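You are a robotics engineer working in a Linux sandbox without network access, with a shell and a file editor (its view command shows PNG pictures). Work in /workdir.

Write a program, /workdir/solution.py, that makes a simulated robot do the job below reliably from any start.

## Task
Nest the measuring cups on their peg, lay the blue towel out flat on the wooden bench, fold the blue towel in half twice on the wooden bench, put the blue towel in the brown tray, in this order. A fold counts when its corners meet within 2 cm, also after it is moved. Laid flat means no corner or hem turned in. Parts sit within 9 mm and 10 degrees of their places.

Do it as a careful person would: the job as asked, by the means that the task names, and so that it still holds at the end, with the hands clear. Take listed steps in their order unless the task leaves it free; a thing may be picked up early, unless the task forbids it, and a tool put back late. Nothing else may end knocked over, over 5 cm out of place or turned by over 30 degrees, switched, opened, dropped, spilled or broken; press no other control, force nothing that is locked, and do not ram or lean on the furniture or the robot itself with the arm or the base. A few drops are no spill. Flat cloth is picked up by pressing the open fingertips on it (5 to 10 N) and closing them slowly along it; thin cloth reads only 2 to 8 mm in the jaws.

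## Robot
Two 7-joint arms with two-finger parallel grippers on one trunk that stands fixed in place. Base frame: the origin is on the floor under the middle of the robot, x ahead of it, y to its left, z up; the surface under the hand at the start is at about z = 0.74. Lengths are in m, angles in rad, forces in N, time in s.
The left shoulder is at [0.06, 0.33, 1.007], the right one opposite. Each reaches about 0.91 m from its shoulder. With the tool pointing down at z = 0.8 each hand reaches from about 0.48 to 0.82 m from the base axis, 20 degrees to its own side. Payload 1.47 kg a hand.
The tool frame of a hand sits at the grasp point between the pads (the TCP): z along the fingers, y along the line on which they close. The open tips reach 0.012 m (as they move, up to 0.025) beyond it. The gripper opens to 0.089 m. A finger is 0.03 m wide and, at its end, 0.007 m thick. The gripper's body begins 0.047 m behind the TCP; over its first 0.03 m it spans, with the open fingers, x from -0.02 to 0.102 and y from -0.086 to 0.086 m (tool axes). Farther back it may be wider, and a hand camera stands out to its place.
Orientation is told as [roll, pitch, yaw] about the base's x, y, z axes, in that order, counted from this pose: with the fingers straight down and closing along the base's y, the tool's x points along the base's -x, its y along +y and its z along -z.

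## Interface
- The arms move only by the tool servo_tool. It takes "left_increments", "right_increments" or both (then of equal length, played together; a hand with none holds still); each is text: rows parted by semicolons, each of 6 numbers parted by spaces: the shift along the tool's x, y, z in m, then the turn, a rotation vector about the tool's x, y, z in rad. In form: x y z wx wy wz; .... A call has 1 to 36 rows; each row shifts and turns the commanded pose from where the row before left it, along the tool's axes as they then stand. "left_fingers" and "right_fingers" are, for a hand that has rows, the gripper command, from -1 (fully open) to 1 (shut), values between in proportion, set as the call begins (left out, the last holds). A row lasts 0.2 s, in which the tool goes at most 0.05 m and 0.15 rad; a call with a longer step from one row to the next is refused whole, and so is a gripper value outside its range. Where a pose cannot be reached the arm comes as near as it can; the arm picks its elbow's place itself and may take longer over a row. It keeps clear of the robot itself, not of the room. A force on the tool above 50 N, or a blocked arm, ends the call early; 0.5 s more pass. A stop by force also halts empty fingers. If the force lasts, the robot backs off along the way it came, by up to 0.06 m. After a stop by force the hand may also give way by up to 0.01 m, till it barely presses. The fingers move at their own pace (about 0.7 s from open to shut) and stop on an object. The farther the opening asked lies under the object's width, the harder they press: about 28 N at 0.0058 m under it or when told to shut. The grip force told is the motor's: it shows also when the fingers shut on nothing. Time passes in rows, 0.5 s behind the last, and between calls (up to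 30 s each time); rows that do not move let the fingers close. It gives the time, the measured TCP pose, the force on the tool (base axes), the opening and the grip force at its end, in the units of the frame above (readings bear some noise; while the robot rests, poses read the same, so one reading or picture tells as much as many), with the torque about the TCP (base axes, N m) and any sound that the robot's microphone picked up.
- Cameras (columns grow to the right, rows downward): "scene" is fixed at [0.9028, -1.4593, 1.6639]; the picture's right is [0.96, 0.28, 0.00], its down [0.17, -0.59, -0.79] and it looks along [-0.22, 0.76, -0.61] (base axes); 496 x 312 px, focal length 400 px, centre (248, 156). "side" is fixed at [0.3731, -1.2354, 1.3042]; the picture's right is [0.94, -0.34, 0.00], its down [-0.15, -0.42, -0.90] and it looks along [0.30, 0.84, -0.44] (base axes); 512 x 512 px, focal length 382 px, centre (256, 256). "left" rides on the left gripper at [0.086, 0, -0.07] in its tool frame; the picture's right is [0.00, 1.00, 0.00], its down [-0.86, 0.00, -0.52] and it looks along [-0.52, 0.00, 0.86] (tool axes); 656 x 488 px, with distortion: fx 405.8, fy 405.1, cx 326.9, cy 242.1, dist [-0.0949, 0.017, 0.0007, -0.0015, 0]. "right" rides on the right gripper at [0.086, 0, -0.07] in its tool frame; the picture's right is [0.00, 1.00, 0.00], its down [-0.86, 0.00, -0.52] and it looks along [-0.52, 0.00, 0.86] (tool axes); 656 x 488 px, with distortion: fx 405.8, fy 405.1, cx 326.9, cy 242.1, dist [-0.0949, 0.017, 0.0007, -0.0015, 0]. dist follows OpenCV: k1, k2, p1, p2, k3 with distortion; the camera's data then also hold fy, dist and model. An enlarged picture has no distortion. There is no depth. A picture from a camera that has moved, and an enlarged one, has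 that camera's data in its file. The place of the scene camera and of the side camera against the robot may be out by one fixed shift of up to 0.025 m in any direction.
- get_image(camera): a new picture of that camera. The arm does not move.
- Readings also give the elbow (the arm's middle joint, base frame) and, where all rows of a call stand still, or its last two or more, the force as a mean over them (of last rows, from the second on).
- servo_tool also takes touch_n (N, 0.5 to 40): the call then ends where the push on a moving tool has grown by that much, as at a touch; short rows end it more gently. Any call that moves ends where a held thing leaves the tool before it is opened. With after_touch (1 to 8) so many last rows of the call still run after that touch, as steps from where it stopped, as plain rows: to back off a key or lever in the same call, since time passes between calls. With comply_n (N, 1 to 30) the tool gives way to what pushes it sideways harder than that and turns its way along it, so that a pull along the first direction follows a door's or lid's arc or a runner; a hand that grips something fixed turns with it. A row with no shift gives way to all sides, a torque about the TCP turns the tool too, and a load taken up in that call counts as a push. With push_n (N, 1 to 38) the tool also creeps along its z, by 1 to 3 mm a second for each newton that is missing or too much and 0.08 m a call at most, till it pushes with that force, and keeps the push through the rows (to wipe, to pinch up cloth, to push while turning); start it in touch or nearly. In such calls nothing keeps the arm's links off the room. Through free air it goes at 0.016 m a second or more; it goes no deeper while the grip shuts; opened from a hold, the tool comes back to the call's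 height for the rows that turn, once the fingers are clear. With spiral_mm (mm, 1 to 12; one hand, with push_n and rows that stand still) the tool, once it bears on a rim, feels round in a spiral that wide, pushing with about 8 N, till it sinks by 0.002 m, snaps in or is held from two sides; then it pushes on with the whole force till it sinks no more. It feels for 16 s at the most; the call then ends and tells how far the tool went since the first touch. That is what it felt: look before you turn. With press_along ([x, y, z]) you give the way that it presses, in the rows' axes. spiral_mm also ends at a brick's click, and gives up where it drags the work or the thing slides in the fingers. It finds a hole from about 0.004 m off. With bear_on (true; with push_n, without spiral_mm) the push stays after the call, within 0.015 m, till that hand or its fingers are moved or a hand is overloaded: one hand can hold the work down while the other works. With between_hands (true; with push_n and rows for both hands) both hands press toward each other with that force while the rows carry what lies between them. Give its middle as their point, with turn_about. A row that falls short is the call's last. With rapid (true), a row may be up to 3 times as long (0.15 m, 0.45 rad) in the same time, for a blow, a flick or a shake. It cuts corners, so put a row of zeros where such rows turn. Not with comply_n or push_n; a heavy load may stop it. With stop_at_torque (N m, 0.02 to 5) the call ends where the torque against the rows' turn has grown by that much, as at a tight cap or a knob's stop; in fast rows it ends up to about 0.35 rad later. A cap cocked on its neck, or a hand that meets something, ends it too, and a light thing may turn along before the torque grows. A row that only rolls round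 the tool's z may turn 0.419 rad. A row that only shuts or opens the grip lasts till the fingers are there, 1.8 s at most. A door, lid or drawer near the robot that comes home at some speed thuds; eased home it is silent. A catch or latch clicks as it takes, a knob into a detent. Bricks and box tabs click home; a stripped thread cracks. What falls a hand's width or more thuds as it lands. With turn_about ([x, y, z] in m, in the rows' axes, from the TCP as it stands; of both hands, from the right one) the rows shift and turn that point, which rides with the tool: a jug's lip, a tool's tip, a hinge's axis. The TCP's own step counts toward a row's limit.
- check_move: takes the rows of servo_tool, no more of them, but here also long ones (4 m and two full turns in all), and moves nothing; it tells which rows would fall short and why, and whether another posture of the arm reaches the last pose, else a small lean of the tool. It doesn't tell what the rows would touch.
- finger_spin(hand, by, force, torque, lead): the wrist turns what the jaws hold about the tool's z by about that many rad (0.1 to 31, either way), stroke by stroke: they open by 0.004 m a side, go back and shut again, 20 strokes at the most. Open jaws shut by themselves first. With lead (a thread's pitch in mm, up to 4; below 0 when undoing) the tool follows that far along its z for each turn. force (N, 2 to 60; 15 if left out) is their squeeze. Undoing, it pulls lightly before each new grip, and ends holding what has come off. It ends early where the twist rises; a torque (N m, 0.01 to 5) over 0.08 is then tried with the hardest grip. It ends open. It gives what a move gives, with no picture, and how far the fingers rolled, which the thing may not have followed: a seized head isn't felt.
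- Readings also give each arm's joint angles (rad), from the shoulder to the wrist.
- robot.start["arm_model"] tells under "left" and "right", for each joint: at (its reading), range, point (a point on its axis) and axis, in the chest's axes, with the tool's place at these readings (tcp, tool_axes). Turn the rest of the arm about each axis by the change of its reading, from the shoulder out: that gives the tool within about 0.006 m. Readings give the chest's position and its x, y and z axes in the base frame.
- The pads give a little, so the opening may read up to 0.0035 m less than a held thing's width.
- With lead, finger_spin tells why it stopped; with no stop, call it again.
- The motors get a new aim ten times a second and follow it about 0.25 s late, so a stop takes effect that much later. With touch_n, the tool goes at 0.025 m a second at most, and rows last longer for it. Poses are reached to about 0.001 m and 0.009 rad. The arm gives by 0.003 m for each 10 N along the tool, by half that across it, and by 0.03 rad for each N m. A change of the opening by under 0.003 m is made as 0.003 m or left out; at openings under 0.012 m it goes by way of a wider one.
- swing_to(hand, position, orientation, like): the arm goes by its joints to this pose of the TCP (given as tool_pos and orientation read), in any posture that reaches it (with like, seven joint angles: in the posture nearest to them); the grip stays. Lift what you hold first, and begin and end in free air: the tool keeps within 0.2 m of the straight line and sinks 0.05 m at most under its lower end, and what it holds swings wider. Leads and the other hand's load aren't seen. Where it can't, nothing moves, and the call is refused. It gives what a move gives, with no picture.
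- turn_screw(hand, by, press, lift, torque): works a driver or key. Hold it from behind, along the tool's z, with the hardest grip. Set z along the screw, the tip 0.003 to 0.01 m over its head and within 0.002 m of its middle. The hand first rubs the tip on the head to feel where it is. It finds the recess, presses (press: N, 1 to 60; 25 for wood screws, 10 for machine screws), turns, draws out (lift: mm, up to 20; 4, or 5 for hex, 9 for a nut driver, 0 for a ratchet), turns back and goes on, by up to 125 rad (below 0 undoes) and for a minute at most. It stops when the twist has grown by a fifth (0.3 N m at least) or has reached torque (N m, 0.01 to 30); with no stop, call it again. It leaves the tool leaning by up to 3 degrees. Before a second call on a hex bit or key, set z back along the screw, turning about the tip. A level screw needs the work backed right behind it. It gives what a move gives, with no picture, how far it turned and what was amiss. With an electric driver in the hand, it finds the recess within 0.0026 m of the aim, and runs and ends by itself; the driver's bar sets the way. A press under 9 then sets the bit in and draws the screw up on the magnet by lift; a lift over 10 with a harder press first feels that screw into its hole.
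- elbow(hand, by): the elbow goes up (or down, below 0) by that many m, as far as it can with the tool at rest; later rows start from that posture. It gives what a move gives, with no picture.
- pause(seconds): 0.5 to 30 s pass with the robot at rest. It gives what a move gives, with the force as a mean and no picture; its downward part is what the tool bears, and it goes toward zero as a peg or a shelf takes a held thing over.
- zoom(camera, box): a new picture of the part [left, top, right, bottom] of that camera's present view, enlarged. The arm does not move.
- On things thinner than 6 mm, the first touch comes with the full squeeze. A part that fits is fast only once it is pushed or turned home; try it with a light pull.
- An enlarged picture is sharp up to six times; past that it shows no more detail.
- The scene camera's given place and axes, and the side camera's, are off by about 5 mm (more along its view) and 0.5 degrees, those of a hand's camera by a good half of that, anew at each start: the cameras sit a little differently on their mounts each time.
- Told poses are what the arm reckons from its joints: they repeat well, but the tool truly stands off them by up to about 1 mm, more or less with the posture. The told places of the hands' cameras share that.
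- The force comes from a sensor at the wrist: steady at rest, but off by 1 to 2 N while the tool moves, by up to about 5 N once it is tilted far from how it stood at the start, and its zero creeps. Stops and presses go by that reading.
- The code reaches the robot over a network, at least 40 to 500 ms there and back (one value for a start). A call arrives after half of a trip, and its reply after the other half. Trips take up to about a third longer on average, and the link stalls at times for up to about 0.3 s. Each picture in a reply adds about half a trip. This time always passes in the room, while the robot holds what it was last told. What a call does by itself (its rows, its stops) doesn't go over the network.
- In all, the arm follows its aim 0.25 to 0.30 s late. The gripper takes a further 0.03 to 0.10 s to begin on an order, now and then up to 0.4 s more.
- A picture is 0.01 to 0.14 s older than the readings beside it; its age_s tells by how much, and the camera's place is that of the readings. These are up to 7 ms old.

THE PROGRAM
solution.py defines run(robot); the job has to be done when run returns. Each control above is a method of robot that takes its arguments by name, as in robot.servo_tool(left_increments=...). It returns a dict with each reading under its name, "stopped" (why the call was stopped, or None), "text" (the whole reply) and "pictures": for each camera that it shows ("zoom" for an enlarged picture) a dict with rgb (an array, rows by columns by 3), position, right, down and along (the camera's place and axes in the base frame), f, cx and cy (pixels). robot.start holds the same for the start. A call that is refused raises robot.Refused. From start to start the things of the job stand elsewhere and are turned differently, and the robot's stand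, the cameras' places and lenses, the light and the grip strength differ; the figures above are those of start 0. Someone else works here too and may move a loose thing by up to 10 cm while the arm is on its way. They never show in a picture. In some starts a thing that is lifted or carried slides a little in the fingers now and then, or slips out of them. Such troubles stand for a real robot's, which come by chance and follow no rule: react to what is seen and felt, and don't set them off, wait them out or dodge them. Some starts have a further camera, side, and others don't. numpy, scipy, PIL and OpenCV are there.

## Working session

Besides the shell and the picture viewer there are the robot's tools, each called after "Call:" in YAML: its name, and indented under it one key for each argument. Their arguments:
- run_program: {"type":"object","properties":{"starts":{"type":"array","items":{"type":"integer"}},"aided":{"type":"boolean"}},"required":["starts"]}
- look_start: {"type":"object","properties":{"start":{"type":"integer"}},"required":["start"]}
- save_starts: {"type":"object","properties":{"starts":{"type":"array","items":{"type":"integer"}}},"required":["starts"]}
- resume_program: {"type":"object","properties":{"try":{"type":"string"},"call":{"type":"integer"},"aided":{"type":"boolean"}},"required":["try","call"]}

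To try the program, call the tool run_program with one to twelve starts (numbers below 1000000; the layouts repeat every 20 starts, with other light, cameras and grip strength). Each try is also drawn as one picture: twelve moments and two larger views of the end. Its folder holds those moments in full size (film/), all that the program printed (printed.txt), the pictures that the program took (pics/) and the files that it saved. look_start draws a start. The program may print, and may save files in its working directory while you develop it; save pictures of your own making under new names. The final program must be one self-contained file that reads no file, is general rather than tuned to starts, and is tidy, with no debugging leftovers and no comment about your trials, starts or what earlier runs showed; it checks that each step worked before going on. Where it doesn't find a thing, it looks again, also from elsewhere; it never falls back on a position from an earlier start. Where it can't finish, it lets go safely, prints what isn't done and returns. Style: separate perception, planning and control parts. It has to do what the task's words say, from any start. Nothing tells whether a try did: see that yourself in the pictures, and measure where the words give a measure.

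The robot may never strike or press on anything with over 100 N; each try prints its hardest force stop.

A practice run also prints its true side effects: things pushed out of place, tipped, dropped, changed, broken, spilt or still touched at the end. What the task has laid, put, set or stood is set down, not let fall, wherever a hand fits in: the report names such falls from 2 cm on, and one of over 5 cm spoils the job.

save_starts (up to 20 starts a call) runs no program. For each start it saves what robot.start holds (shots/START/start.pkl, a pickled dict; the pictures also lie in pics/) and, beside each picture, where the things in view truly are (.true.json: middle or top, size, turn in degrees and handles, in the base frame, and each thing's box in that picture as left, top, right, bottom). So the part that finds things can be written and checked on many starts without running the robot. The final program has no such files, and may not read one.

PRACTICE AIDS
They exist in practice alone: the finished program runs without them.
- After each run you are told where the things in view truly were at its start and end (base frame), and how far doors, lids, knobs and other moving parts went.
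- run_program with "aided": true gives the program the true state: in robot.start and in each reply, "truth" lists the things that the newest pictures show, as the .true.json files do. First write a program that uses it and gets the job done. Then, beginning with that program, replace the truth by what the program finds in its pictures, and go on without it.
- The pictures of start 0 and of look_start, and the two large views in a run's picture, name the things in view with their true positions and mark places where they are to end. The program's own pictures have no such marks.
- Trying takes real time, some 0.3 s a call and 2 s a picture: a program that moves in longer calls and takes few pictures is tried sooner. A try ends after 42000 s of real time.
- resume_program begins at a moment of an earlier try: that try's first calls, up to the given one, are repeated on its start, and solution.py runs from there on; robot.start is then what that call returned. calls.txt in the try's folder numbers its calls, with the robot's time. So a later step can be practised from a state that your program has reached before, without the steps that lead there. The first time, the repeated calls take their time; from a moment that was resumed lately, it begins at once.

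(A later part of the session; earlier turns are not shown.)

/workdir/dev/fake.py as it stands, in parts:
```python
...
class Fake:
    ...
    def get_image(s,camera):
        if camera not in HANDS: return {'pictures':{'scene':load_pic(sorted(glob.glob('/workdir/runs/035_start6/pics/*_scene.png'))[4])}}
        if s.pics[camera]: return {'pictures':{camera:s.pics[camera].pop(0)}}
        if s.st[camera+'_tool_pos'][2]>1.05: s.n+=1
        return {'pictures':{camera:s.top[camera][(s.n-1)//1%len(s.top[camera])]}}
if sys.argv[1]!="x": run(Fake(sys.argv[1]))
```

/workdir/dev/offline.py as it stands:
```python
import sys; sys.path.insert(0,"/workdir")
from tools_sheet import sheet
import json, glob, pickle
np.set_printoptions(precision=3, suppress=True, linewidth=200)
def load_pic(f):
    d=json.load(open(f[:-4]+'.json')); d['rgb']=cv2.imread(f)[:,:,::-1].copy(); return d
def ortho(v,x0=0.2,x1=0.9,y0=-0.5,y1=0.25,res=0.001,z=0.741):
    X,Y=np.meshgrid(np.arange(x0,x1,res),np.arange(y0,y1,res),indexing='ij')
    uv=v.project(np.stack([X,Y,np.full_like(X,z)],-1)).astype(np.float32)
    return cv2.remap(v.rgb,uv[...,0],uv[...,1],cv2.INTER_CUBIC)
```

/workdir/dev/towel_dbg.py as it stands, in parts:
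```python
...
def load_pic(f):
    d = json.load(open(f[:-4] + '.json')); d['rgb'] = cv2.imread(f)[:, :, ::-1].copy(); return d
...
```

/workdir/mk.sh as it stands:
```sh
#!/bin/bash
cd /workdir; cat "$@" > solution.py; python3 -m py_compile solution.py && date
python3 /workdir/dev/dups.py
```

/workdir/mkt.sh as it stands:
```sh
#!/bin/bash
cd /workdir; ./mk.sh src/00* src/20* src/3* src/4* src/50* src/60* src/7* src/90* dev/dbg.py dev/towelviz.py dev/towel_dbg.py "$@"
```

```bash
cd /workdir && cat dev/dbg.py dev/towel_dbg.py; cat dev/empty.py; cat sum.sh; cat src/40_plan.py
```

```text
# ---- development only ----
import time, os, pickle, builtins
np.set_printoptions(precision=3, suppress=True, linewidth=250)
_log = open('log.txt', 'a')
def log(*a): builtins.print(*a, file=_log, flush=True)
def start_no():
    import re
    m = re.search(r'start(\d+)', os.getcwd()); return int(m.group(1)) if m else 0
class Spy:
    def __init__(s, robot):
        s._r = robot; s.start = robot.start; s.Refused = robot.Refused; s.n = 0; s.truth = robot.start.get('truth'); s.t = 0
    def __getattr__(s, name):
        f = getattr(s._r, name)
        def call(**kw):
            t = time.time(); s.n += 1
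            try: r = f(**kw)
            except s.Refused as e:
                log('#%d %s REFUSED %s' % (s.n, name, str(e)[:200])); raise
            if r.get('truth'): s.truth = r['truth']
            if 'time' in r:
                s.t = r['time']
                hs = [h for h in HANDS if h + '_increments' in kw or kw.get('hand') == h] or HANDS
                opts = {k: v for k, v in kw.items() if 'incr' not in k and k not in ('position', 'orientation', 'like', 'hand')}
                rows = [kw[k].count(';') + 1 for k in kw if 'incr' in k]
                log('#%d t=%.1f w=%.0f %s%s %s' % (s.n, r['time'], time.time() - t, name[:5], rows[:1], ' '.join('%s=%s' % (k[:8], round(v, 2) if isinstance(v, float) else v) for k, v in opts.items())),
                    ' | '.join('%s %s %s F%s op%.4f/%.0f q%s' % (h[0], np.array(r[h + '_tool_pos']), np.round(r[h + '_orientation'], 2), np.array(r[h + '_contact_force']), r[h + '_opening'], r[h + '_gripper_force'], np.round(r[h + '_joint angles'], 1)) for h in hs),
                    (r['stopped'] or '')[:110], r.get('sound', ''))
            else: log('#%d %s %s' % (s.n, name, kw.get('camera', '')))
            return r
        return call
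    def thing(s, key):
        for t in s.truth or []:
            if key in t['name']: return t
    def towel(s, cam='scene'):
        s.get_image(camera=cam); t = s.thing('towel')
        if t: log('   TOWEL open', t.get('lies_open'), 'top', t.get('top_z'), t.get('own_corners'), {k: v for k, v in t.items() if k not in ('name', 'centre', 'corners', 'top_z', 'own_corners', 'lies_open', 'box')})
        return t
def report(r, cup):
    t = r.thing(cup.name + ' measuring') if r.truth else None
    out = 'share %.2f at %s tilt %.1f yaw %.1f' % (cup.share, cup.pose.place * 1000, np.degrees(cup.tilt), np.degrees(heading(cup.pose.axes[:, 0])))
    if t:
        mid = cup.pose.apply([(HANDLE_END - CUP_RADIUS[cup.name]) / 2, 0, (-CUP_HEIGHT + PEG_HEIGHT * (cup.name == 'teal')) / 2])
        out += ' | err %s yaw %.1f truetilt %s' % (np.round((mid - t['centre']) * 1000, 1), np.degrees(wrap(heading(cup.pose.axes[:, 0]) - np.radians(t['yaw'] - 90))), t.get('tilt'))
    return out
import glob, json
def truth_of(job, corner):
    t = job.arms.robot.thing('towel')
    if not t: return ''
    K = np.array(t['own_corners'])
    if isinstance(corner, np.ndarray):
        d = np.linalg.norm(K[:, :2] - corner, axis=1); return '(%.2f %.2f) #%d@%.0f' % (*corner, d.argmin(), d.min() * 1000)
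    k = np.linalg.norm(K[:, :2] - corner.place, axis=1).argmin()
    return '%s gap%.0f true#%d err %s z%.3f' % (corner.hem, corner.gap * 1000, k, np.round((corner.place - K[k, :2]) * 1000), K[k, 2])
NLOOK = [0]
def record(job, towel):
    r = job.arms.robot; t = r.thing('towel'); NLOOK[0] += 1
    log('LOOK', NLOOK[0], 'call', r.n, 't=%.0f' % r.t, 'held []', 'area %.3f' % (towel.area / .1512 if towel.found else 0), 'open', t and t.get('lies_open'),
        [('%.2f' % c.score, truth_of(job, c)) for c in towel.corners] if towel.found and not FOLDED[0] else '', t and t['own_corners'])
    if towel.found and (towel.area > 0.13 or FOLDED[0]):
        q = Quad(towel); log('  QUAD sides', q.sides, 'gaps', np.round(q.gaps * 1000), 'len', np.round(np.array(q.lengths) * 1000).astype(int), 'wid', np.round(np.array(q.widths) * 1000).astype(int))
    y = job.scene.lane if not towel.found or abs(towel.middle[1] - job.scene.lane) < 0.15 else towel.middle[1]
    im = draw_map(towel, (0.2, y - 0.3), (0.84, y + 0.3), extra=t['own_corners'] if t else (), corners=not FOLDED[0])
    cv2.imwrite('map_%02d.png' % NLOOK[0], im); MAP0[0] = np.array([0.2, y - 0.3])
FOLDED = [0]
def tell_plan(job, towel, plan, took):
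    if not plan: return log('ACTION none took %.1f' % took)
    pair = plan[0]
    kind = 'hem' if all(p.hold.depth for p in pair) else 'edge' if any(p.hold.depth for p in pair) else 'blind'
    log('ACTION', kind, '%.2f' % pair[0].cost, 'best %.2f' % hold_pairs(towel)[0][0], [truth_of(job.hands, p.hold.spot) for p in pair], 'faces', [int(p.face()) for p in pair], 'lean', [round(p.lean, 2) for p in pair], 'took %.1f' % took)
    f = 'map_%02d.png' % NLOOK[0]; im = cv2.imread(f)
    if im is not None:
        for p in pair:
            a, b = ((np.array([p.hold.spot + k * PINCH / 2 * p.hold.inward for k in (1, -1)]) - MAP0[0]) / 0.002)[:, ::-1].round().astype(int)
            cv2.line(im, tuple(a), tuple(b), (0, 0, 255) if p.hand == 'left' else (0, 140, 255), 3)
        cv2.imwrite(f, im)
MAP0 = [0]
SHOTS = []
def shot(hands, tag, which=HANDS):
    for h in which:
        p = hands.arms.robot.get_image(camera=h)['pictures'][h]
        im = p['rgb'][190:420, 97:557, ::-1].copy(); cv2.putText(im, h[0] + ' ' + tag, (3, 14), 0, 0.45, (0, 255, 255), 1)
        SHOTS.append(im); cv2.imwrite('shot_%02d.png' % len(SHOTS), im)
    t = hands.arms.robot.thing('towel'); log('  SHOT', len(SHOTS), tag, t and t['own_corners'], t and t['top_z'])
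def corner_errors(r, q):
    t = r.thing('towel')
    if t:
        K = np.array(t['own_corners']); k = np.linalg.norm(K[:, None, :2] - q.corners, axis=2).argmin(1); inward = np.sign(q.corners.mean(0) - q.corners[k])
        log('  CORNERS', np.round(np.c_[(K[:, :2] - q.corners[k]) * inward, K[:, 2] - 0.741] * 1000).astype(int).tolist(), 'near', [int(x) for x in np.flatnonzero(K[:, 0] < q.corners[:, 0].mean())], 'flat', q.is_flat())
def setup(robot, cups=True):
    r = Spy(robot); arms = Arms(r); eyes = Eyes(arms)
    views = survey(arms, eyes)
    job = CupJob(arms, eyes, views['left'])
    tray = find_tray(views['right'])
    edge = find_bench_edge(views['left'] + views['right'])
    if cups:
        arms.travel({'right': rest_pose('right')}); log('CUPS', job.run())
    scene = Scene(edge, tray, job.board, [c for c in job.cups.values() if c and (cups or job.board.gap(c.pose.place) < 0)])
    log('SCENE edge %.3f lane %.3f' % (edge, scene.lane), scene.bed.middle, scene.bed.angle)
    return r, arms, eyes, ClothHands(arms, eyes, scene)

def fold_errors(r, tag):
    t = r.thing('towel'); K = np.array(t['own_corners']) if t else None
    if t: log('ERR', tag, 'pairs', np.round((K[0] - K[1]) * 1000), np.round((K[3] - K[2]) * 1000), 'max4 %.0f' % (1000 * max(np.linalg.norm(a - b) for a in K for b in K)), 'flat4 %.0f' % (1000 * max(np.linalg.norm((a - b)[:2]) for a in K for b in K)), 'top', t['top_z'], np.round((K - K.mean(0) * [1, 1, 0] - [0, 0, 0.741]) * 1000).astype(int).tolist())
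def load_pic(f):
    d = json.load(open(f[:-4] + '.json')); d['rgb'] = cv2.imread(f)[:, :, ::-1].copy(); return d
def resume_setup(robot, run):
    """Rebuilds what the survey of an earlier try found."""
    first = pickle.load(open('/workdir/shots/%d/start.pkl' % start_no(), 'rb'))
    r = Spy(robot); now = dict(robot.start); r.start = first
    arms = Arms(r); eyes = Eyes(arms); views = {}
    for hand in HANDS:
        pics = [load_pic(f) for f in sorted(glob.glob('/workdir/runs/%s_start%d/pics/*_%s.png' % (run, start_no(), hand)))[1:5]]
        tools = [told_pose(p) * eyes.tool_in_camera[hand] for p in pics]
        views[hand] = eyes.calibrate(hand, [(p, t, [t.apply(part) for part in finger_parts(FULL_OPENING)]) for p, t in zip(pics, tools)])[1:]
    job = CupJob(arms, eyes, views['left'])
    scene = Scene(find_bench_edge(views['left'] + views['right']), find_tray(views['right']), job.board, [job.cups['teal']])
    arms.state = now; arms.aim = {hand: arms.pose(hand) for hand in HANDS}
    return r, arms, eyes, ClothHands(arms, eyes, scene)
def run_no():
    import re
    m = re.search(r'(\d+)_', os.path.basename(os.getcwd())); return int(m.group(1)) if m else 0

def frame_errors(K):
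    """Corners relative to their mean, along the hands' line (y) and across it."""
    return np.round((K - K.mean(0) * [1, 1, 0] - [0, 0, 0.741]) * 1000).astype(int).tolist()
def peek(hands, tag):
    r = hands.arms.robot
    if type(r._r).__name__ == 'Fake': return
    p = np.mean([hands.tips(h) for h in hands.held], 0) - [0.03 * (tag in ('laid',)), 0, 0.09 * (tag in ('hang',))]
    d = r.start['pictures']['scene']; v = p - d['position']; z = v @ d['along']
    u, w = d['cx'] + d['f'] * (v @ d['right']) / z, d['cy'] + d['f'] * (v @ d['down']) / z
    box = [int(max(u - 62, 0)), int(max(w - 44, 0))]; box += [box[0] + 124, box[1] + 88]
    try:
        im = r.zoom(camera='scene', box=box)['pictures']['zoom']['rgb'][:, :, ::-1]
        im = cv2.resize(im, (460, 326), interpolation=cv2.INTER_AREA); cv2.putText(im, tag, (3, 30), 0, 0.45, (0, 255, 255), 1)
        PEEKS.append(tag); cv2.imwrite('peek_%02d.png' % len(PEEKS), im)
    except Exception as e: log('peek failed', e)
    t = r.thing('towel')
    if t: log('  PEEK', len(PEEKS), tag, np.array(t['own_corners']).mean(0), frame_errors(np.array(t['own_corners'])))
PEEKS = []

def SKIP_CUPS(job): return type(job.arms.robot._r).__name__ == 'Fake'
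def tray_truth(r):
    t = r.thing('brown tray'); return t and (t['centre'], round(np.radians(t['yaw'] + 90), 3))
def check(job, towel, stage):
    fold_errors(job.arms.robot, ('fold1', 'fold2', 'tray')[job.done - 1]); log('RESULT', job.done, '->', stage, 't=%.0f' % job.arms.robot.t)
    if job.done >= 2 and stage >= 3 and CLOSEUP:
        c = towel.quad.corners[2 if job.done == 2 else 1]
        job.arms.reach({'right': overhead(job.arms.model['right'], 0.8 * c + 0.2 * towel.middle, 0.22)}); job.eyes.look('right'); log('CLOSEUP call', job.arms.robot.n)
CLOSEUP = True
def measure(hands, pair, tag):
    t = hands.arms.robot.thing('towel')
    if not t: return
    K = np.array(t['own_corners']); h = pair[1].hold
    left = normal(h.along); d = np.c_[(K[:, :2] - h.spot) @ left, (K[:, :2] - h.spot) @ h.along, K[:, 2] - 0.741] * 1000
    log('  M', tag, 'y', d[:, 0].round().astype(int).tolist(), 'x', d[:, 1].round().astype(int).tolist(), 'z', d[:, 2].round().astype(int).tolist(), 'op', hands.arms.opening('left'), hands.arms.opening('right'))
#!/bin/bash
# usage: sum.sh RUN starts...
r=$1; shift
for s in "$@"; do echo "=== $s"; grep -v '^#' runs/${r}_start$s/log.txt | sed -n '/^CUPS/,$p' | grep -v "TOWEL\|QUAD\|SHAKEN\|RESULT\|SCENE" | sed -E -e 's/^LOOK ([0-9]+) call ([0-9]+) t=([0-9]+) held \[\] area ([0-9.]+) open ([0-9.]+).*/\nL\1 c\2 t\3 open \5/' -e "s/  PINCH \{'left': /P /; s/, 'right': /\//; s/\}//" -e 's/  SPAN ([0-9.]+).*/S\1/' -e 's/ best .* faces/ f/; s/ took.*//; s/ACTION//' | tr '\n' '|' | sed -e 's/||/\n/g' -e 's/|/ /g' | cut -c1-220; echo; done


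# ----------------------------------------------------------------------------
# Planning: reach
# ----------------------------------------------------------------------------
class Kinematics:
    """Forward and inverse kinematics of one arm, from the model that the robot tells."""

    def __init__(self, start, hand):
        model = start["arm_model"][hand]
        chest = np.array(start["chest position"])
        self.side = SIDE[hand]
        self.zero = np.array(model["at"])
        self.limits = np.array(model["range"])
        self.points = np.array(model["point"]) + chest
        self.axes = np.array([unit(a) for a in model["axis"]])
        self.tool = Pose(np.array(model["tcp"]) + chest, np.array(model["tool_axes"]).T)
        self.shoulder = self.points[0]

    def forward(self, joints):
        """The tool's pose, and each joint's place and axis."""
        rot, shift, points, axes = np.eye(3), np.zeros(3), [], []
        for point, axis, angle in zip(self.points, self.axes, joints - self.zero):
            points.append(rot @ point + shift)
            axes.append(rot @ axis)
            step = turn(axis * angle)
            shift = shift + rot @ (point - step @ point)
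            rot = rot @ step
        return Pose(shift, rot) * self.tool, np.array(points), np.array(axes)

    def balls(self, joints):
        """The middles of a chain of balls that stands for the arm, from the shoulder to the flange."""
        tool, points, _ = self.forward(joints)
        chain = [points[0], points[2], points[3], points[4], points[6] - 0.09 * tool.axes[:, 2], points[6]]
        return np.concatenate([np.linspace(a, b, int(np.linalg.norm(b - a) / 0.05) + 2)[1:]
                               for a, b in zip(chain[:-1], chain[1:])])

    def solve(self, pose, seed):
        joints = np.array(seed, float)
        for _ in range(30):
            tool, points, joint_axes = self.forward(joints)
            error = pose.offset_from(tool) * [1, 1, 1, 0.3, 0.3, 0.3]
            if np.linalg.norm(error) < 5e-4:
                return joints
            jacobian = np.r_[np.cross(joint_axes, tool.place - points).T, 0.3 * joint_axes.T]
            step = jacobian.T @ np.linalg.solve(jacobian @ jacobian.T + 1e-4 * np.eye(6), error)
            joints = joints + step * min(1.0, 0.4 / np.abs(step).max())
            joints[:6] = np.clip(joints[:6], self.limits[:6, 0] + 0.05, self.limits[:6, 1] - 0.05)
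        return None

    def azimuth(self, place):
        return heading(place[:2] - self.shoulder[:2])

    def posture(self, pose):
        """Joint angles with the elbow up and the last joint unwound, or None out of reach."""
        seed = np.array([-self.side * self.azimuth(pose.apply([0, 0, -0.25])), 0.2, 0.0, 1.8, 0.0, 1.2, 0.0])
        seed[6] = -self.side * heading(self.forward(seed)[0].axes.T @ pose.axes[:, 0])
        joints = self.solve(pose, seed)
        if joints is not None:
            joints[6] = wrap(joints[6])
        return joints

    def strain(self, pose, wrist=True):
        """How awkward a pose is for the elbow and the wrist: under 1 is well in reach, infinite is out of it."""
        joints = self.posture(pose)
        if joints is None:
            return np.inf
        return max(wrist * abs(joints[6]) / 2.75, (1.5 - joints[3]) / 0.85, (joints[3] - 1.5) / 1.54)

    def is_twisted(self, joints):
        """Whether the arm has wound itself far from its natural posture."""
        return abs(joints[2]) > 1.2 and abs(joints[1]) > 0.25 or abs(joints[0]) > 2.2

    def route(self, joints, start, goal):
        """Poses along the straight way to a goal, turning the way that keeps the wrist off its stop."""
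        def along(share):
            return Pose(start.place + share * (goal.place - start.place),
                        turn(share * swing) @ start.axes @ turn([0, 0, share * roll]))

        cross = np.cross(start.axes[:, 2], goal.axes[:, 2])
        swing = unit(cross) * np.arctan2(np.linalg.norm(cross), start.axes[:, 2] @ goal.axes[:, 2])
        roll = heading((turn(swing) @ start.axes).T @ goal.axes[:, 0])
        wrist = joints[6]
        for natural in filter(lambda found: found is not None, (self.posture(along(share)) for share in np.linspace(0, 1, 5))):
            wrist += wrap(natural[6] - wrist)
        roll -= self.side * (wrap(wrist) - wrist)
        return [along(share) for share in np.linspace(0, 1, 7)[1:]]


def viewpoint(axes, target, distance):
    """The pose with these axes from which the hand's camera sees a target clear above the fingers."""
    return Pose(target - distance * axes @ CAMERA.axes @ unit([0, -0.17, 1]) - axes @ CAMERA.place, axes)


def plan_view(model, target, distance, around=0.0, lean=0.0):
    """A viewpoint with the camera turned so far around from the far side, leaning outward as reach demands."""
    azimuth = model.azimuth(target)
    for tried in np.arange(lean, 1.25, 0.1):
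        pose = viewpoint(tool_axes(azimuth + np.pi + around, tried * direction(azimuth)), target, distance)
        if model.strain(pose) < 0.95:
            return pose
    return viewpoint(tool_axes(azimuth + np.pi, 0.4 * direction(azimuth)), target, distance)


def rest_pose(hand):
    return Pose([0.36, 0.40 * SIDE[hand], 1.08], tool_axes(np.pi))


def clearance(models, poses):
    """The gap between the two arms with their hands at these poses."""
    def balls(hand):
        joints = models[hand].posture(poses[hand])
        arm = models[hand].balls(joints) if joints is not None else np.zeros((0, 3))
        return np.r_[np.c_[arm, np.full(len(arm), 0.05)], np.c_[poses[hand].apply(HAND_BALLS[:, :3]), HAND_BALLS[:, 3]]]

    left, right = balls("left")[:, None], balls("right")[None]
    return (np.linalg.norm((left - right)[..., :3], axis=-1) - left[..., 3] - right[..., 3]).min()


def plan_turns(models, joints, now, goals):
    """Steps that take the hands to their goals together, in turn or by way of their rest; None if they would meet."""
    def least_gap(steps):
        poses, gaps = dict(now), [0.04]
        for step in steps:
            for stage in zip(*(models[hand].route(joints[hand], poses[hand], goal) for hand, goal in step.items())):
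                poses.update(zip(step, stage))
                gaps.append(clearance(models, poses))
        return min(gaps)

    in_turn = [{hand: goal} for hand, goal in goals.items()]
    best = (-np.inf, None)
    for steps in ([goals], in_turn, in_turn[::-1], [{hand: rest_pose(hand) for hand in goals}, goals]):
        gap = least_gap(steps)
        if gap > best[0] + 0.005:
            best = gap, steps
        if gap > 0.03:
            break
    return best[1] if best[0] > min(0.005, clearance(models, now) - 0.003) else None
```

```bash
cd /workdir && python3 - <<'E'
s=open('dev/fake.py').read()
s=s.replace("        if s.st[camera+'_tool_pos'][2]>1.05: s.n+=1\n","""        import inspect; names=[f.function for f in inspect.stack()]
        if 'seek' in names or 'check' in names: return {'pictures':{camera:load_pic('/workdir/runs/035_start6/pics/'+os.environ.get('TRAYPIC','252')+'_right.png')}}
        if s.st[camera+'_tool_pos'][2]>1.05: s.n+=1
""")
open('dev/fake.py','w').write(s)
E
./mkt.sh dev/empty.py; P=035_start6/pics; ls runs/$P | grep right.png | tr '\n' ' '; TRAYPIC=009 python3 dev/fake.py 035_start6 $P/150_right.png $P/166_right.png $P/177_right.png $P/184_right.png $P/204_right.png $P/234_right.png $P/252_right.png 2>&1 | tail -20; grep -v '^#' tmp/fake_start1/log.txt | cut -c1-200
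```

```text
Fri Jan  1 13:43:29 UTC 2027
000_right.png 002_right.png 005_right.png 009_right.png 012_right.png 112_right.png 131_right.png 150_right.png 166_right.png 177_right.png 184_right.png 204_right.png 213_right.png 217_right.png 234_right.png 242_right.png 252_right.png 269_right.png 286_right.png 296_right.png 313_right.png 328_right.png 338_right.png Traceback (most recent call last):
  File "/workdir/dev/fake.py", line 36, in <module>
    if sys.argv[1]!="x": run(Fake(sys.argv[1]))
                         ~~~^^^^^^^^^^^^^^^^^^^
  File "<string>", line 2446, in run
  File "<string>", line 2425, in run
  File "<string>", line 2303, in run
  File "<string>", line 2317, in attempt
  File "<string>", line 2611, in check
AttributeError: 'TowelJob' object has no attribute 'eyes'
CUPS True
TRAY [ 0.429 -0.433] 0.049 None
SCENE edge 0.216 lane -0.081 [ 0.481 -0.056] 0.0
ATTEMPT 0 lane -0.081 width 0.465 [ 0.481 -0.056] 0.0
LOOK 1 call 16 t=17 held [] area 0.592 open None [('0.99', ''), ('0.91', '')] None
ACTION hem -0.90 best -0.90 ['', ''] faces [1, 1] lean [np.float64(0.0), np.float64(0.0)] took 0.1
  PINCH {'left': 0.0035, 'right': 0.0035} [0.0, 0.1]
  SPAN 0.296 of 0.296 [0. 0. 0.] [0. 0. 0.]
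LOOK 2 call 35 t=47 held [] area 0.791 open None [('0.98', ''), ('0.98', ''), ('0.72', '')] None
ACTION smooth far [array([132.,  -1.]), array([130.,  -0.])]
LOOK 3 call 42 t=61 held [] area 1.017 open None [('0.99', ''), ('0.98', ''), ('0.98', ''), ('0.99', '')] None
  QUAD sides [0.457 0.339 0.461 0.333] gaps [1. 4. 6. 3.] len [458 458 454 458 458 458 460 460 460 460] wid [334 334 334 334 334 336 336 336 336 338]
ACTION smooth near [array([-6., -1.]), array([-4.,  1.])]
LOOK 4 call 49 t=72 held [] area 1.018 open None [('0.99', ''), ('0.99', ''), ('0.98', ''), ('0.97', '')] None
  QUAD sides [0.456 0.336 0.461 0.336] gaps [2. 4. 5. 4.] len [460 458 456 458 457 458 458 460 458 460] wid [336 336 336 336 336 336 336 336 336 336]
ACTION fold1
  PINCH {'left': 0.0035, 'right': 0.0035} [0.0, 0.1]
LOOK 5 call 69 t=101 held [] area 0.515 open None  None
  QUAD sides [0.23  0.344 0.23  0.335] gaps [1. 5. 6. 2.] len [230 228 230 230 230 228 230 228 228 230] wid [334 337 338 338 338 341 342 342 342 342]
RESULT 1 -> 2 t=101
ACTION fold2
  CLOSED 0.0035
  SHOT 1 tent None None
  CLASP 0.0035
  SHOT 2 both None None
LOOK 6 call 97 t=137 held [] area 0.264 open None  None
  QUAD sides [0.173 0.249 0.171 0.222] gaps [ 3.  5. 18.  4.] len [172 172 172 172 173 174 174 171 171 169] wid [226 226 228 232 234 237 240 243 233 232]
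RESULT 2 -> 0 t=137
ATTEMPT 1 lane -0.081 width 0.465 [ 0.481 -0.056] 0.0
LOOK 7 call 99 t=138 held [] area 0.277 open None [('0.84', '')] None
ACTION blind 1.98 best -0.19 ['', ''] faces [1, 1] lean [np.float64(0.3), np.float64(0.0)] took 4.9
  PINCH {'left': 0.0035, 'right': 0.0035} [0.0, 0.1]
  SPAN 0.336 of 0.336 [0. 0. 0.] [0. 0. 0.]
LOOK 8 call 120 t=174 held [] area 0.592 open None [('0.99', ''), ('0.91', '')] None
ACTION hem -0.90 best -0.90 ['', ''] faces [1, 1] lean [np.float64(0.0), np.float64(0.0)] took 0.1
  PINCH {'left': 0.0035, 'right': 0.0035} [0.0, 0.1]
  SPAN 0.296 of 0.296 [0. 0. 0.] [0. 0. 0.]
LOOK 9 call 139 t=204 held [] area 0.791 open None [('0.98', ''), ('0.98', ''), ('0.72', '')] None
ACTION smooth far [array([132.,  -1.]), array([130.,  -0.])]
LOOK 10 call 146 t=217 held [] area 1.017 open None [('0.99', ''), ('0.98', ''), ('0.98', ''), ('0.99', '')] None
  QUAD sides [0.457 0.339 0.461 0.333] gaps [1. 4. 6. 3.] len [458 458 454 458 458 458 460 460 460 460] wid [334 334 334 334 334 336 336 336 336 338]
ACTION smooth near [array([-6., -1.]), array([-4.,  1.])]
LOOK 11 call 153 t=229 held [] area 1.018 open None [('0.99', ''), ('0.99', ''), ('0.98', ''), ('0.97', '')] None
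  QUAD sides [0.456 0.336 0.461 0.336] gaps [2. 4. 5. 4.] len [460 458 456 458 457 458 458 460 458 460] wid [336 336 336 336 336 336 336 336 336 336]
ACTION fold1
  PINCH {'left': 0.0035, 'right': 0.0035} [0.0, 0.1]
LOOK 12 call 173 t=258 held [] area 0.515 open None  None
  QUAD sides [0.23  0.344 0.23  0.335] gaps [1. 5. 6. 2.] len [230 228 230 230 230 228 230 228 228 230] wid [334 337 338 338 338 341 342 342 342 342]
RESULT 1 -> 2 t=258
ACTION fold2
  CLOSED 0.0035
  SHOT 3 tent None None
  CLASP 0.0035
  SHOT 4 both None None
LOOK 13 call 201 t=293 held [] area 0.264 open None  None
  QUAD sides [0.173 0.249 0.171 0.222] gaps [ 3.  5. 18.  4.] len [172 172 172 172 173 174 174 171 171 169] wid [226 226 228 232 234 237 240 243 233 232]
RESULT 2 -> 0 t=293
ATTEMPT 2 lane -0.081 width 0.465 [ 0.481 -0.056] 0.0
LOOK 14 call 203 t=295 held [] area 0.277 open None [('0.84', '')] None
ACTION blind 1.98 best -0.19 ['', ''] faces [1, 1] lean [np.float64(0.3), np.float64(0.0)] took 4.9
  PINCH {'left': 0.0035, 'right': 0.0035} [0.0, 0.1]
  SPAN 0.336 of 0.336 [0. 0. 0.] [0. 0. 0.]
LOOK 15 call 224 t=331 held [] area 0.592 open None [('0.99', ''), ('0.91', '')] None
ACTION hem -0.90 best -0.90 ['', ''] faces [1, 1] lean [np.float64(0.0), np.float64(0.0)] took 0.1
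  PINCH {'left': 0.0035, 'right': 0.0035} [0.0, 0.1]
  SPAN 0.296 of 0.296 [0. 0. 0.] [0. 0. 0.]
LOOK 16 call 243 t=360 held [] area 0.791 open None [('0.98', ''), ('0.98', ''), ('0.72', '')] None
ACTION smooth far [array([132.,  -1.]), array([130.,  -0.])]
LOOK 17 call 250 t=374 held [] area 1.017 open None [('0.99', ''), ('0.98', ''), ('0.98', ''), ('0.99', '')] None
  QUAD sides [0.457 0.339 0.461 0.333] gaps [1. 4. 6. 3.] len [458 458 454 458 458 458 460 460 460 460] wid [334 334 334 334 334 336 336 336 336 338]
ACTION smooth near [array([-6., -1.]), array([-4.,  1.])]
LOOK 18 call 257 t=386 held [] area 1.018 open None [('0.99', ''), ('0.99', ''), ('0.98', ''), ('0.97', '')] None
  QUAD sides [0.456 0.336 0.461 0.336] gaps [2. 4. 5. 4.] len [460 458 456 458 457 458 458 460 458 460] wid [336 336 336 336 336 336 336 336 336 336]
ACTION fold1
  PINCH {'left': 0.0035, 'right': 0.0035} [0.0, 0.1]
LOOK 19 call 277 t=414 held [] area 0.515 open None  None
  QUAD sides [0.23  0.344 0.23  0.335] gaps [1. 5. 6. 2.] len [230 228 230 230 230 228 230 228 228 230] wid [334 337 338 338 338 341 342 342 342 342]
RESULT 1 -> 2 t=414
ACTION fold2
  CLOSED 0.0035
  SHOT 5 tent None None
  CLASP 0.0035
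  SHOT 6 both None None
LOOK 20 call 305 t=450 held [] area 0.264 open None  None
  QUAD sides [0.173 0.249 0.171 0.222] gaps [ 3.  5. 18.  4.] len [172 172 172 172 173 174 174 171 171 169] wid [226 226 228 232 234 237 240 243 233 232]
RESULT 2 -> 0 t=450
ATTEMPT 3 lane -0.081 width 0.465 [ 0.481 -0.056] 0.0
LOOK 21 call 307 t=452 held [] area 0.277 open None [('0.84', '')] None
ACTION blind 1.98 best -0.19 ['', ''] faces [1, 1] lean [np.float64(0.3), np.float64(0.0)] took 4.9
  PINCH {'left': 0.0035, 'right': 0.0035} [0.0, 0.1]
  SPAN 0.336 of 0.336 [0. 0. 0.] [0. 0. 0.]
LOOK 22 call 328 t=488 held [] area 0.592 open None [('0.99', ''), ('0.91', '')] None
ACTION hem -0.90 best -0.90 ['', ''] faces [1, 1] lean [np.float64(0.0), np.float64(0.0)] took 0.1
  PINCH {'left': 0.0035, 'right': 0.0035} [0.0, 0.1]
  SPAN 0.296 of 0.296 [0. 0. 0.] [0. 0. 0.]
LOOK 23 call 347 t=517 held [] area 0.791 open None [('0.98', ''), ('0.98', ''), ('0.72', '')] None
ACTION smooth far [array([132.,  -1.]), array([130.,  -0.])]
LOOK 24 call 354 t=531 held [] area 1.017 open None [('0.99', ''), ('0.98', ''), ('0.98', ''), ('0.99', '')] None
  QUAD sides [0.457 0.339 0.461 0.333] gaps [1. 4. 6. 3.] len [458 458 454 458 458 458 460 460 460 460] wid [334 334 334 334 334 336 336 336 336 338]
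ACTION smooth near [array([-6., -1.]), array([-4.,  1.])]
LOOK 25 call 361 t=542 held [] area 1.018 open None [('0.99', ''), ('0.99', ''), ('0.98', ''), ('0.97', '')] None
  QUAD sides [0.456 0.336 0.461 0.336] gaps [2. 4. 5. 4.] len [460 458 456 458 457 458 458 460 458 460] wid [336 336 336 336 336 336 336 336 336 336]
ACTION fold1
  PINCH {'left': 0.0035, 'right': 0.0035} [0.0, 0.1]
LOOK 26 call 381 t=571 held [] area 0.515 open None  None
  QUAD sides [0.23  0.344 0.23  0.335] gaps [1. 5. 6. 2.] len [230 228 230 230 230 228 230 228 228 230] wid [334 337 338 338 338 341 342 342 342 342]
RESULT 1 -> 2 t=571
ACTION fold2
  CLOSED 0.0035
  SHOT 7 tent None None
  CLASP 0.0035
  SHOT 8 both None None
LOOK 27 call 409 t=607 held [] area 0.264 open None  None
  QUAD sides [0.173 0.249 0.171 0.222] gaps [ 3.  5. 18.  4.] len [172 172 172 172 173 174 174 171 171 169] wid [226 226 228 232 234 237 240 243 233 232]
RESULT 2 -> 3 t=607
```

```bash
cd /workdir && cat tmp/lanes.py; cat src/60_cupjob.py
```

```text
import os; os.chdir('/workdir/tmp')
exec(open('/workdir/solution.py').read())
import json,glob
def truth_scene(s):
    T=json.load(open(sorted(glob.glob(f'/workdir/shots/{s}/pics/*scene.true.json'))[0]))
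    T=T if isinstance(T,list) else T.get('things',T); d={t['name']:t for t in T}
    tr=d['linen tray']; b=d['cup board']; c=d['teal measuring cup']; be=d['wooden bench']
    tray=Rectangle(tr['top'],np.radians(tr['yaw']+90),TRAY_SIZE); board=Rectangle(b['centre'],np.radians(b['yaw']+90),BOARD_SIZE)
    yaw=np.radians(c['yaw']-90); p=np.array(c['centre'][:2])-direction(yaw)*(HANDLE_END-CUP_RADIUS['teal'])/2
    cup=Cup('teal',Pose(at_height(p,BENCH_Z+BOARD_THICK+CUP_HEIGHT),turn(yaw*UP)))
    return be['top'][0]-be['size'][1]/2-0.009,tray,board,cup
if __name__=='__main__':
  for s in range(20):
    edge,tray,board,cup=truth_scene(s); sc=Scene(edge,tray,board,[cup])
    P=np.concatenate(cup.parts())
    print(s,'edge %.3f traytop %.3f board %.3f cup %.3f width %.3f'%(edge,tray.corners()[:,1].max(),board.corners()[:,1].min(),P[:,1].min(),min(board.corners()[:,1].min(),P[:,1].min())-tray.corners()[:,1].max()),'bed',sc.bed.middle,'%.2f'%sc.bed.angle,'room %.3f'%sc.bed.gap(sc.obstacles).min(), 'tray', tray.middle, '%.0f'%np.degrees(tray.angle))


# ----------------------------------------------------------------------------
# Control: the cups
# ----------------------------------------------------------------------------
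class CupJob:
    """Finds the cups and sets them one by one into the biggest, their holes over its peg."""

    HAND = "left"
    SEARCH = [(0.7, 0.25), (0.5, 0.1), (0.42, 0.3), (0.55, 0.45)]

    def __init__(self, arms, eyes, views):
        self.arms, self.eyes, self.model = arms, eyes, arms.model[self.HAND]
        found = [cup for cup in (find_cup(name, views) for name in CUP_RADIUS) if cup]
        if found:
            refine_mount(eyes.mounts[self.HAND], views, found)
        self.cups = {name: find_cup(name, views) for name in CUP_RADIUS}
        self.board = find_board(views)
        self.nested = {}  # the poses of the cups in the nest, in the frame of the biggest
        self.held, self.hold, self.first_hold, self.held_parts = None, None, None, []

    def run(self):
        """True once all the cups are nested."""
        done = all(any(self.nest(name) for _ in range(6)) for name in INNER_CUPS)
        self.rise()
        return done

    def nest(self, name):
        if not ((self.cups[PEG_CUP] or self.locate(PEG_CUP)) and self.locate(name)):
            return False
        cup = self.cups[name]
        if np.linalg.norm((cup.pose.place - self.cups[PEG_CUP].pose.place)[:2]) < 0.02 and self.check(name):
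            return True
        if cup.tilt > LYING:
            self.stand_up(name)
            return False
        hold = self.choose(name, handle_holds(name), self.seat(name))
        if hold is None:
            self.move_clear(name, [*rim_holds(name), *handle_holds(name), *body_holds(name)])
        if hold is None or not self.pick(name, hold):
            return False
        if self.insert(name):
            return self.check(name)
        self.set_down(name)
        return False

    def seat(self, name):
        return seat_of(name, self.cups[PEG_CUP], [Pose(), *self.nested.values()][-1])

    def others(self, name):
        return [cup for cup in self.cups.values() if cup and cup.name != name]

    # Looking

    def rise(self):
        low = CARRY_Z + 0.04 - self.arms.place(self.HAND)[2]
        if low > 0.002:
            self.arms.shift({self.HAND: low * UP}, speed=0.12)

    def look_from(self, pose):
        self.rise()
        if self.hold:
            self.arms.travel({self.HAND: pose})
        else:
            self.arms.reach({self.HAND: pose}, {self.HAND: FULL_OPENING})
        view = self.eyes.look(self.HAND)
        view.hide([view.tool.apply(part) for part in self.held_parts if self.hold])
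        return view

    def close_up(self, cup):
        middle, along = cup.pose.apply([0.025, 0, 0]), heading(cup.pose.axes[:, 0])
        around = min((wrap(along + half - self.model.azimuth(middle)) for half in (0, np.pi)), key=abs)
        return self.look_from(plan_view(self.model, middle, 0.25, around))

    def note(self, cup):
        """Keeps a cup's pose. The nest goes with the biggest cup, whose sightings are averaged while they agree."""
        old, self.cups[cup.name] = self.cups[cup.name], cup
        if cup.name == PEG_CUP:
            if old and old.pose.distance_to(cup.pose) < 0.002 and old.pose.angle_to(cup.pose) < 0.025:
                cup.pose = old.pose.toward(cup.pose, 0.5)
            self.cups.update({name: Cup(name, cup.pose * local) for name, local in self.nested.items()})

    def refit(self, name, view):
        """Fits a cup where it was last seen; False if the view does not show it there."""
        if name == PEG_CUP:
            cup = fit_peg_cup(self.cups[name].pose, view, [self.cups[inner] for inner in self.nested])
        else:
            cup = fit_cup(name, self.cups[name].pose, [view])
        log('  refit', name, report(self.arms.robot, cup))
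        if cup.share > SEEN:
            self.note(cup)
        return cup.share > SEEN

    def search(self, name):
        """Looks for a cup from higher up, first where it was last seen and then all about; the nest by its top cup."""
        top, local = [(name, Pose()), *(self.nested.items() if name == PEG_CUP else [])][-1]
        views = []
        for place in [cup.pose.place for cup in [self.cups[name]] if cup] + self.SEARCH:
            views.append(self.look_from(plan_view(self.model, at_height(place, BENCH_Z), 0.45, lean=0.37)))
            cup = find_cup(top, views[-2:])
            log('  search', top, cup and report(self.arms.robot, cup))
            if cup:
                self.note(Cup(name, cup.pose * local.inverse(), cup.share))
                return True
        return False

    def locate(self, name):
        """Sees a cup from close by; False if it is nowhere to be found."""
        for _ in range(3):
            if self.cups[name] and self.refit(name, self.close_up(self.cups[name])):
                return True
            if not self.search(name):
                break
        return False

    def see_held(self, name):
        """Finds how the cup now lies in the fingers; gives the view with that cup hidden, or None if it is lost."""
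        if not self.holds():
            return None
        view = self.eyes.look(self.HAND)
        tool = view.tool
        cup = max((fit_held_cup(name, tool * hold.tool.inverse(), view) for hold in (self.first_hold, self.hold)),
                  key=lambda fit: min(fit.share, 0.7))
        log('  held', name, 'change', (cup.pose.inverse() * tool).offset_from(self.hold.tool) * 1000, report(self.arms.robot, cup))
        if cup.share > SEEN:
            self.hold = Hold(cup.pose.inverse() * tool, self.hold.width)
        self.held_parts = [self.hold.tool.inverse().apply(part) for part in cup_parts(name)]
        view.hide(cup.parts())
        self.cups[name] = Cup(name, Pose(at_height(cup.pose.place, BENCH_Z + CUP_HEIGHT + 0.006), cup.pose.axes))
        return view

    def check(self, name):
        """Looks whether a cup sits in its place in the nest."""
        view = self.close_up(self.cups[PEG_CUP])
        cup = fit_cup(name, self.seat(name), [view], (5, 3), NEAR, nested=True)
        peg_cup = fit_peg_cup(self.cups[PEG_CUP].pose, view, [cup] + [self.cups[inner] for inner in self.nested])
        log('  check', report(self.arms.robot, peg_cup), '\n       ', report(self.arms.robot, cup), '\n        local', (peg_cup.pose.inverse() * cup.pose).offset_from(Pose()) * 1000, is_seated(cup, peg_cup), peg_shows(view, peg_cup))
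        if peg_cup.share < SEEN:
            self.locate(PEG_CUP)
        if peg_cup.share < SEEN or not (is_seated(cup, peg_cup) and peg_shows(view, peg_cup)):
            return False
        self.nested[name] = peg_cup.pose.inverse() * cup.pose
        self.note(peg_cup)
        return True

    # Handling

    def holds(self):
        if self.hold and abs(self.arms.opening(self.HAND) - self.hold.width) > min(0.005, 0.8 * self.hold.width):
            self.let_go()
        return self.hold is not None

    def let_go(self, by=0.012):
        self.arms.grip({self.HAND: self.hold.width + by})
        self.hold = None

    def stand_up(self, name):
        """Takes a cup that lies on its side across its body and sets it down upright."""
        middle = self.cups[name].pose.apply([0.02, 0, -CUP_HEIGHT / 2])
        views = [self.look_from(plan_view(self.model, middle, 0.28, around)) for around in (-1.6, 0.0, 1.6)]
        self.cups[name] = fit_cup(name, self.cups[name].pose, views, (16, 12, 8, 5, 3))
        log('  lying', report(self.arms.robot, self.cups[name]))
        self.move_clear(name, body_holds(name))

    def move_clear(self, name, holds):
        """Takes a cup by the best of these holds and stands it where its handle is free."""
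        hold = self.choose(name, holds)
        if hold and self.pick(name, hold):
            self.set_down(name)

    def choose(self, name, holds, goal=None):
        hold = plan_hold(self.model, self.cups[name], holds, self.others(name), self.board, goal)
        log('  hold', hold and (hold.tool.place, hold.tool.axes[:, 0], hold.tool.axes[:, 2], self.model.posture(self.cups[name].pose * hold.tool)))
        return hold

    def pick(self, name, hold):
        """Takes a cup and lifts it; True if it is in the hand."""
        before = self.cups[name].pose * hold.tool * APPROACH
        if not self.arms.reach({self.HAND: Pose(at_height(before.place, max(before.place[2], CARRY_Z + 0.03)), before.axes)}, {self.HAND: hold.opening}):
            return False
        self.arms.move(self.HAND, before)
        cup = self.cups[name]
        if cup.tilt < LYING:
            cup = fit_cup(name, cup.pose, [self.eyes.look(self.HAND)], (16, 10, 6, 3), NEAR)
        log('  pregrasp', name, report(self.arms.robot, cup))
        if cup.share < SEEN or cup.pose.distance_to(self.cups[name].pose) > 0.008:
            return False
        tool = cup.pose * hold.tool
        self.arms.follow({self.HAND: [tool * Pose([0, 0, -0.03]), tool]}, speed=0.05, touch_n=4)
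        if self.arms.pose(self.HAND).distance_to(tool) > 0.005:
            self.arms.move(self.HAND, before)
            return False
        self.arms.grip({self.HAND: hold.width - 0.008})
        self.held, self.hold, self.first_hold = name, hold, hold
        if self.holds():
            self.arms.follow({self.HAND: plan_lift(cup, hold, self.others(name), self.board)}, speed=0.08)
        return self.holds()

    def insert(self, name):
        """Carries the cup in the hand to the nest and lets it go just over its seat."""
        def tool_at(height):
            return self.seat(name) * Pose(height * UP) * self.hold.tool

        clear = CUP_HEIGHT + 0.004
        for _ in range(4):
            view = self.see_held(name)
            if view is None:
                return False
            aim = plan_aim(self.model, view, tool_at(clear), self.cups[PEG_CUP])
            self.arms.travel({self.HAND: aim}, speed=0.2)
            view = self.see_held(name)
            if view is None:
                return False
            if not self.refit(PEG_CUP, view):
                self.search(PEG_CUP)
                continue
            self.arms.follow({self.HAND: [tool_at(clear + 0.025), tool_at(clear)]}, speed=0.12)
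            if self.see_held(name) is None:
                return False
            down = tool_at(release_height(self.hold))
            if self.arms.follow({self.HAND: [tool_at(clear), tool_at(0.025)]}, speed=0.03, touch_n=2.5):
                self.arms.move(self.HAND, down, speed=0.03, touch_n=2.5)
            if self.holds() and self.arms.pose(self.HAND).distance_to(down) > 0.005:
                self.arms.shift({self.HAND: 0.06 * UP}, speed=0.08)
                continue
            if self.hold:
                self.let_go()
            self.cups[name] = Cup(name, self.seat(name))
            return True
        return False

    def set_down(self, name):
        """Stands the cup in the hand, if there is one, on a free part of the board."""
        if self.see_held(name) is None:
            return
        pose = self.board and plan_set_down(self.model, name, self.hold, self.others(name), self.board)
        tool = pose * self.hold.tool if pose else self.arms.pose(self.HAND).moved(-0.1 * UP)
        self.arms.shift({self.HAND: 0.04 * UP})
        self.arms.travel({self.HAND: tool.moved(0.11 * UP)}, speed=0.2)
        self.arms.follow({self.HAND: [tool.moved(0.02 * UP), tool.moved(-0.002 * UP)]}, touch_n=2)
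        if self.holds():
            self.cups[name] = Cup(name, self.arms.pose(self.HAND) * self.hold.tool.inverse())
            self.let_go(SLACK_OPENING)
            self.arms.move(self.HAND, self.arms.pose(self.HAND) * Pose([0, 0, -0.06]), speed=0.08)
```

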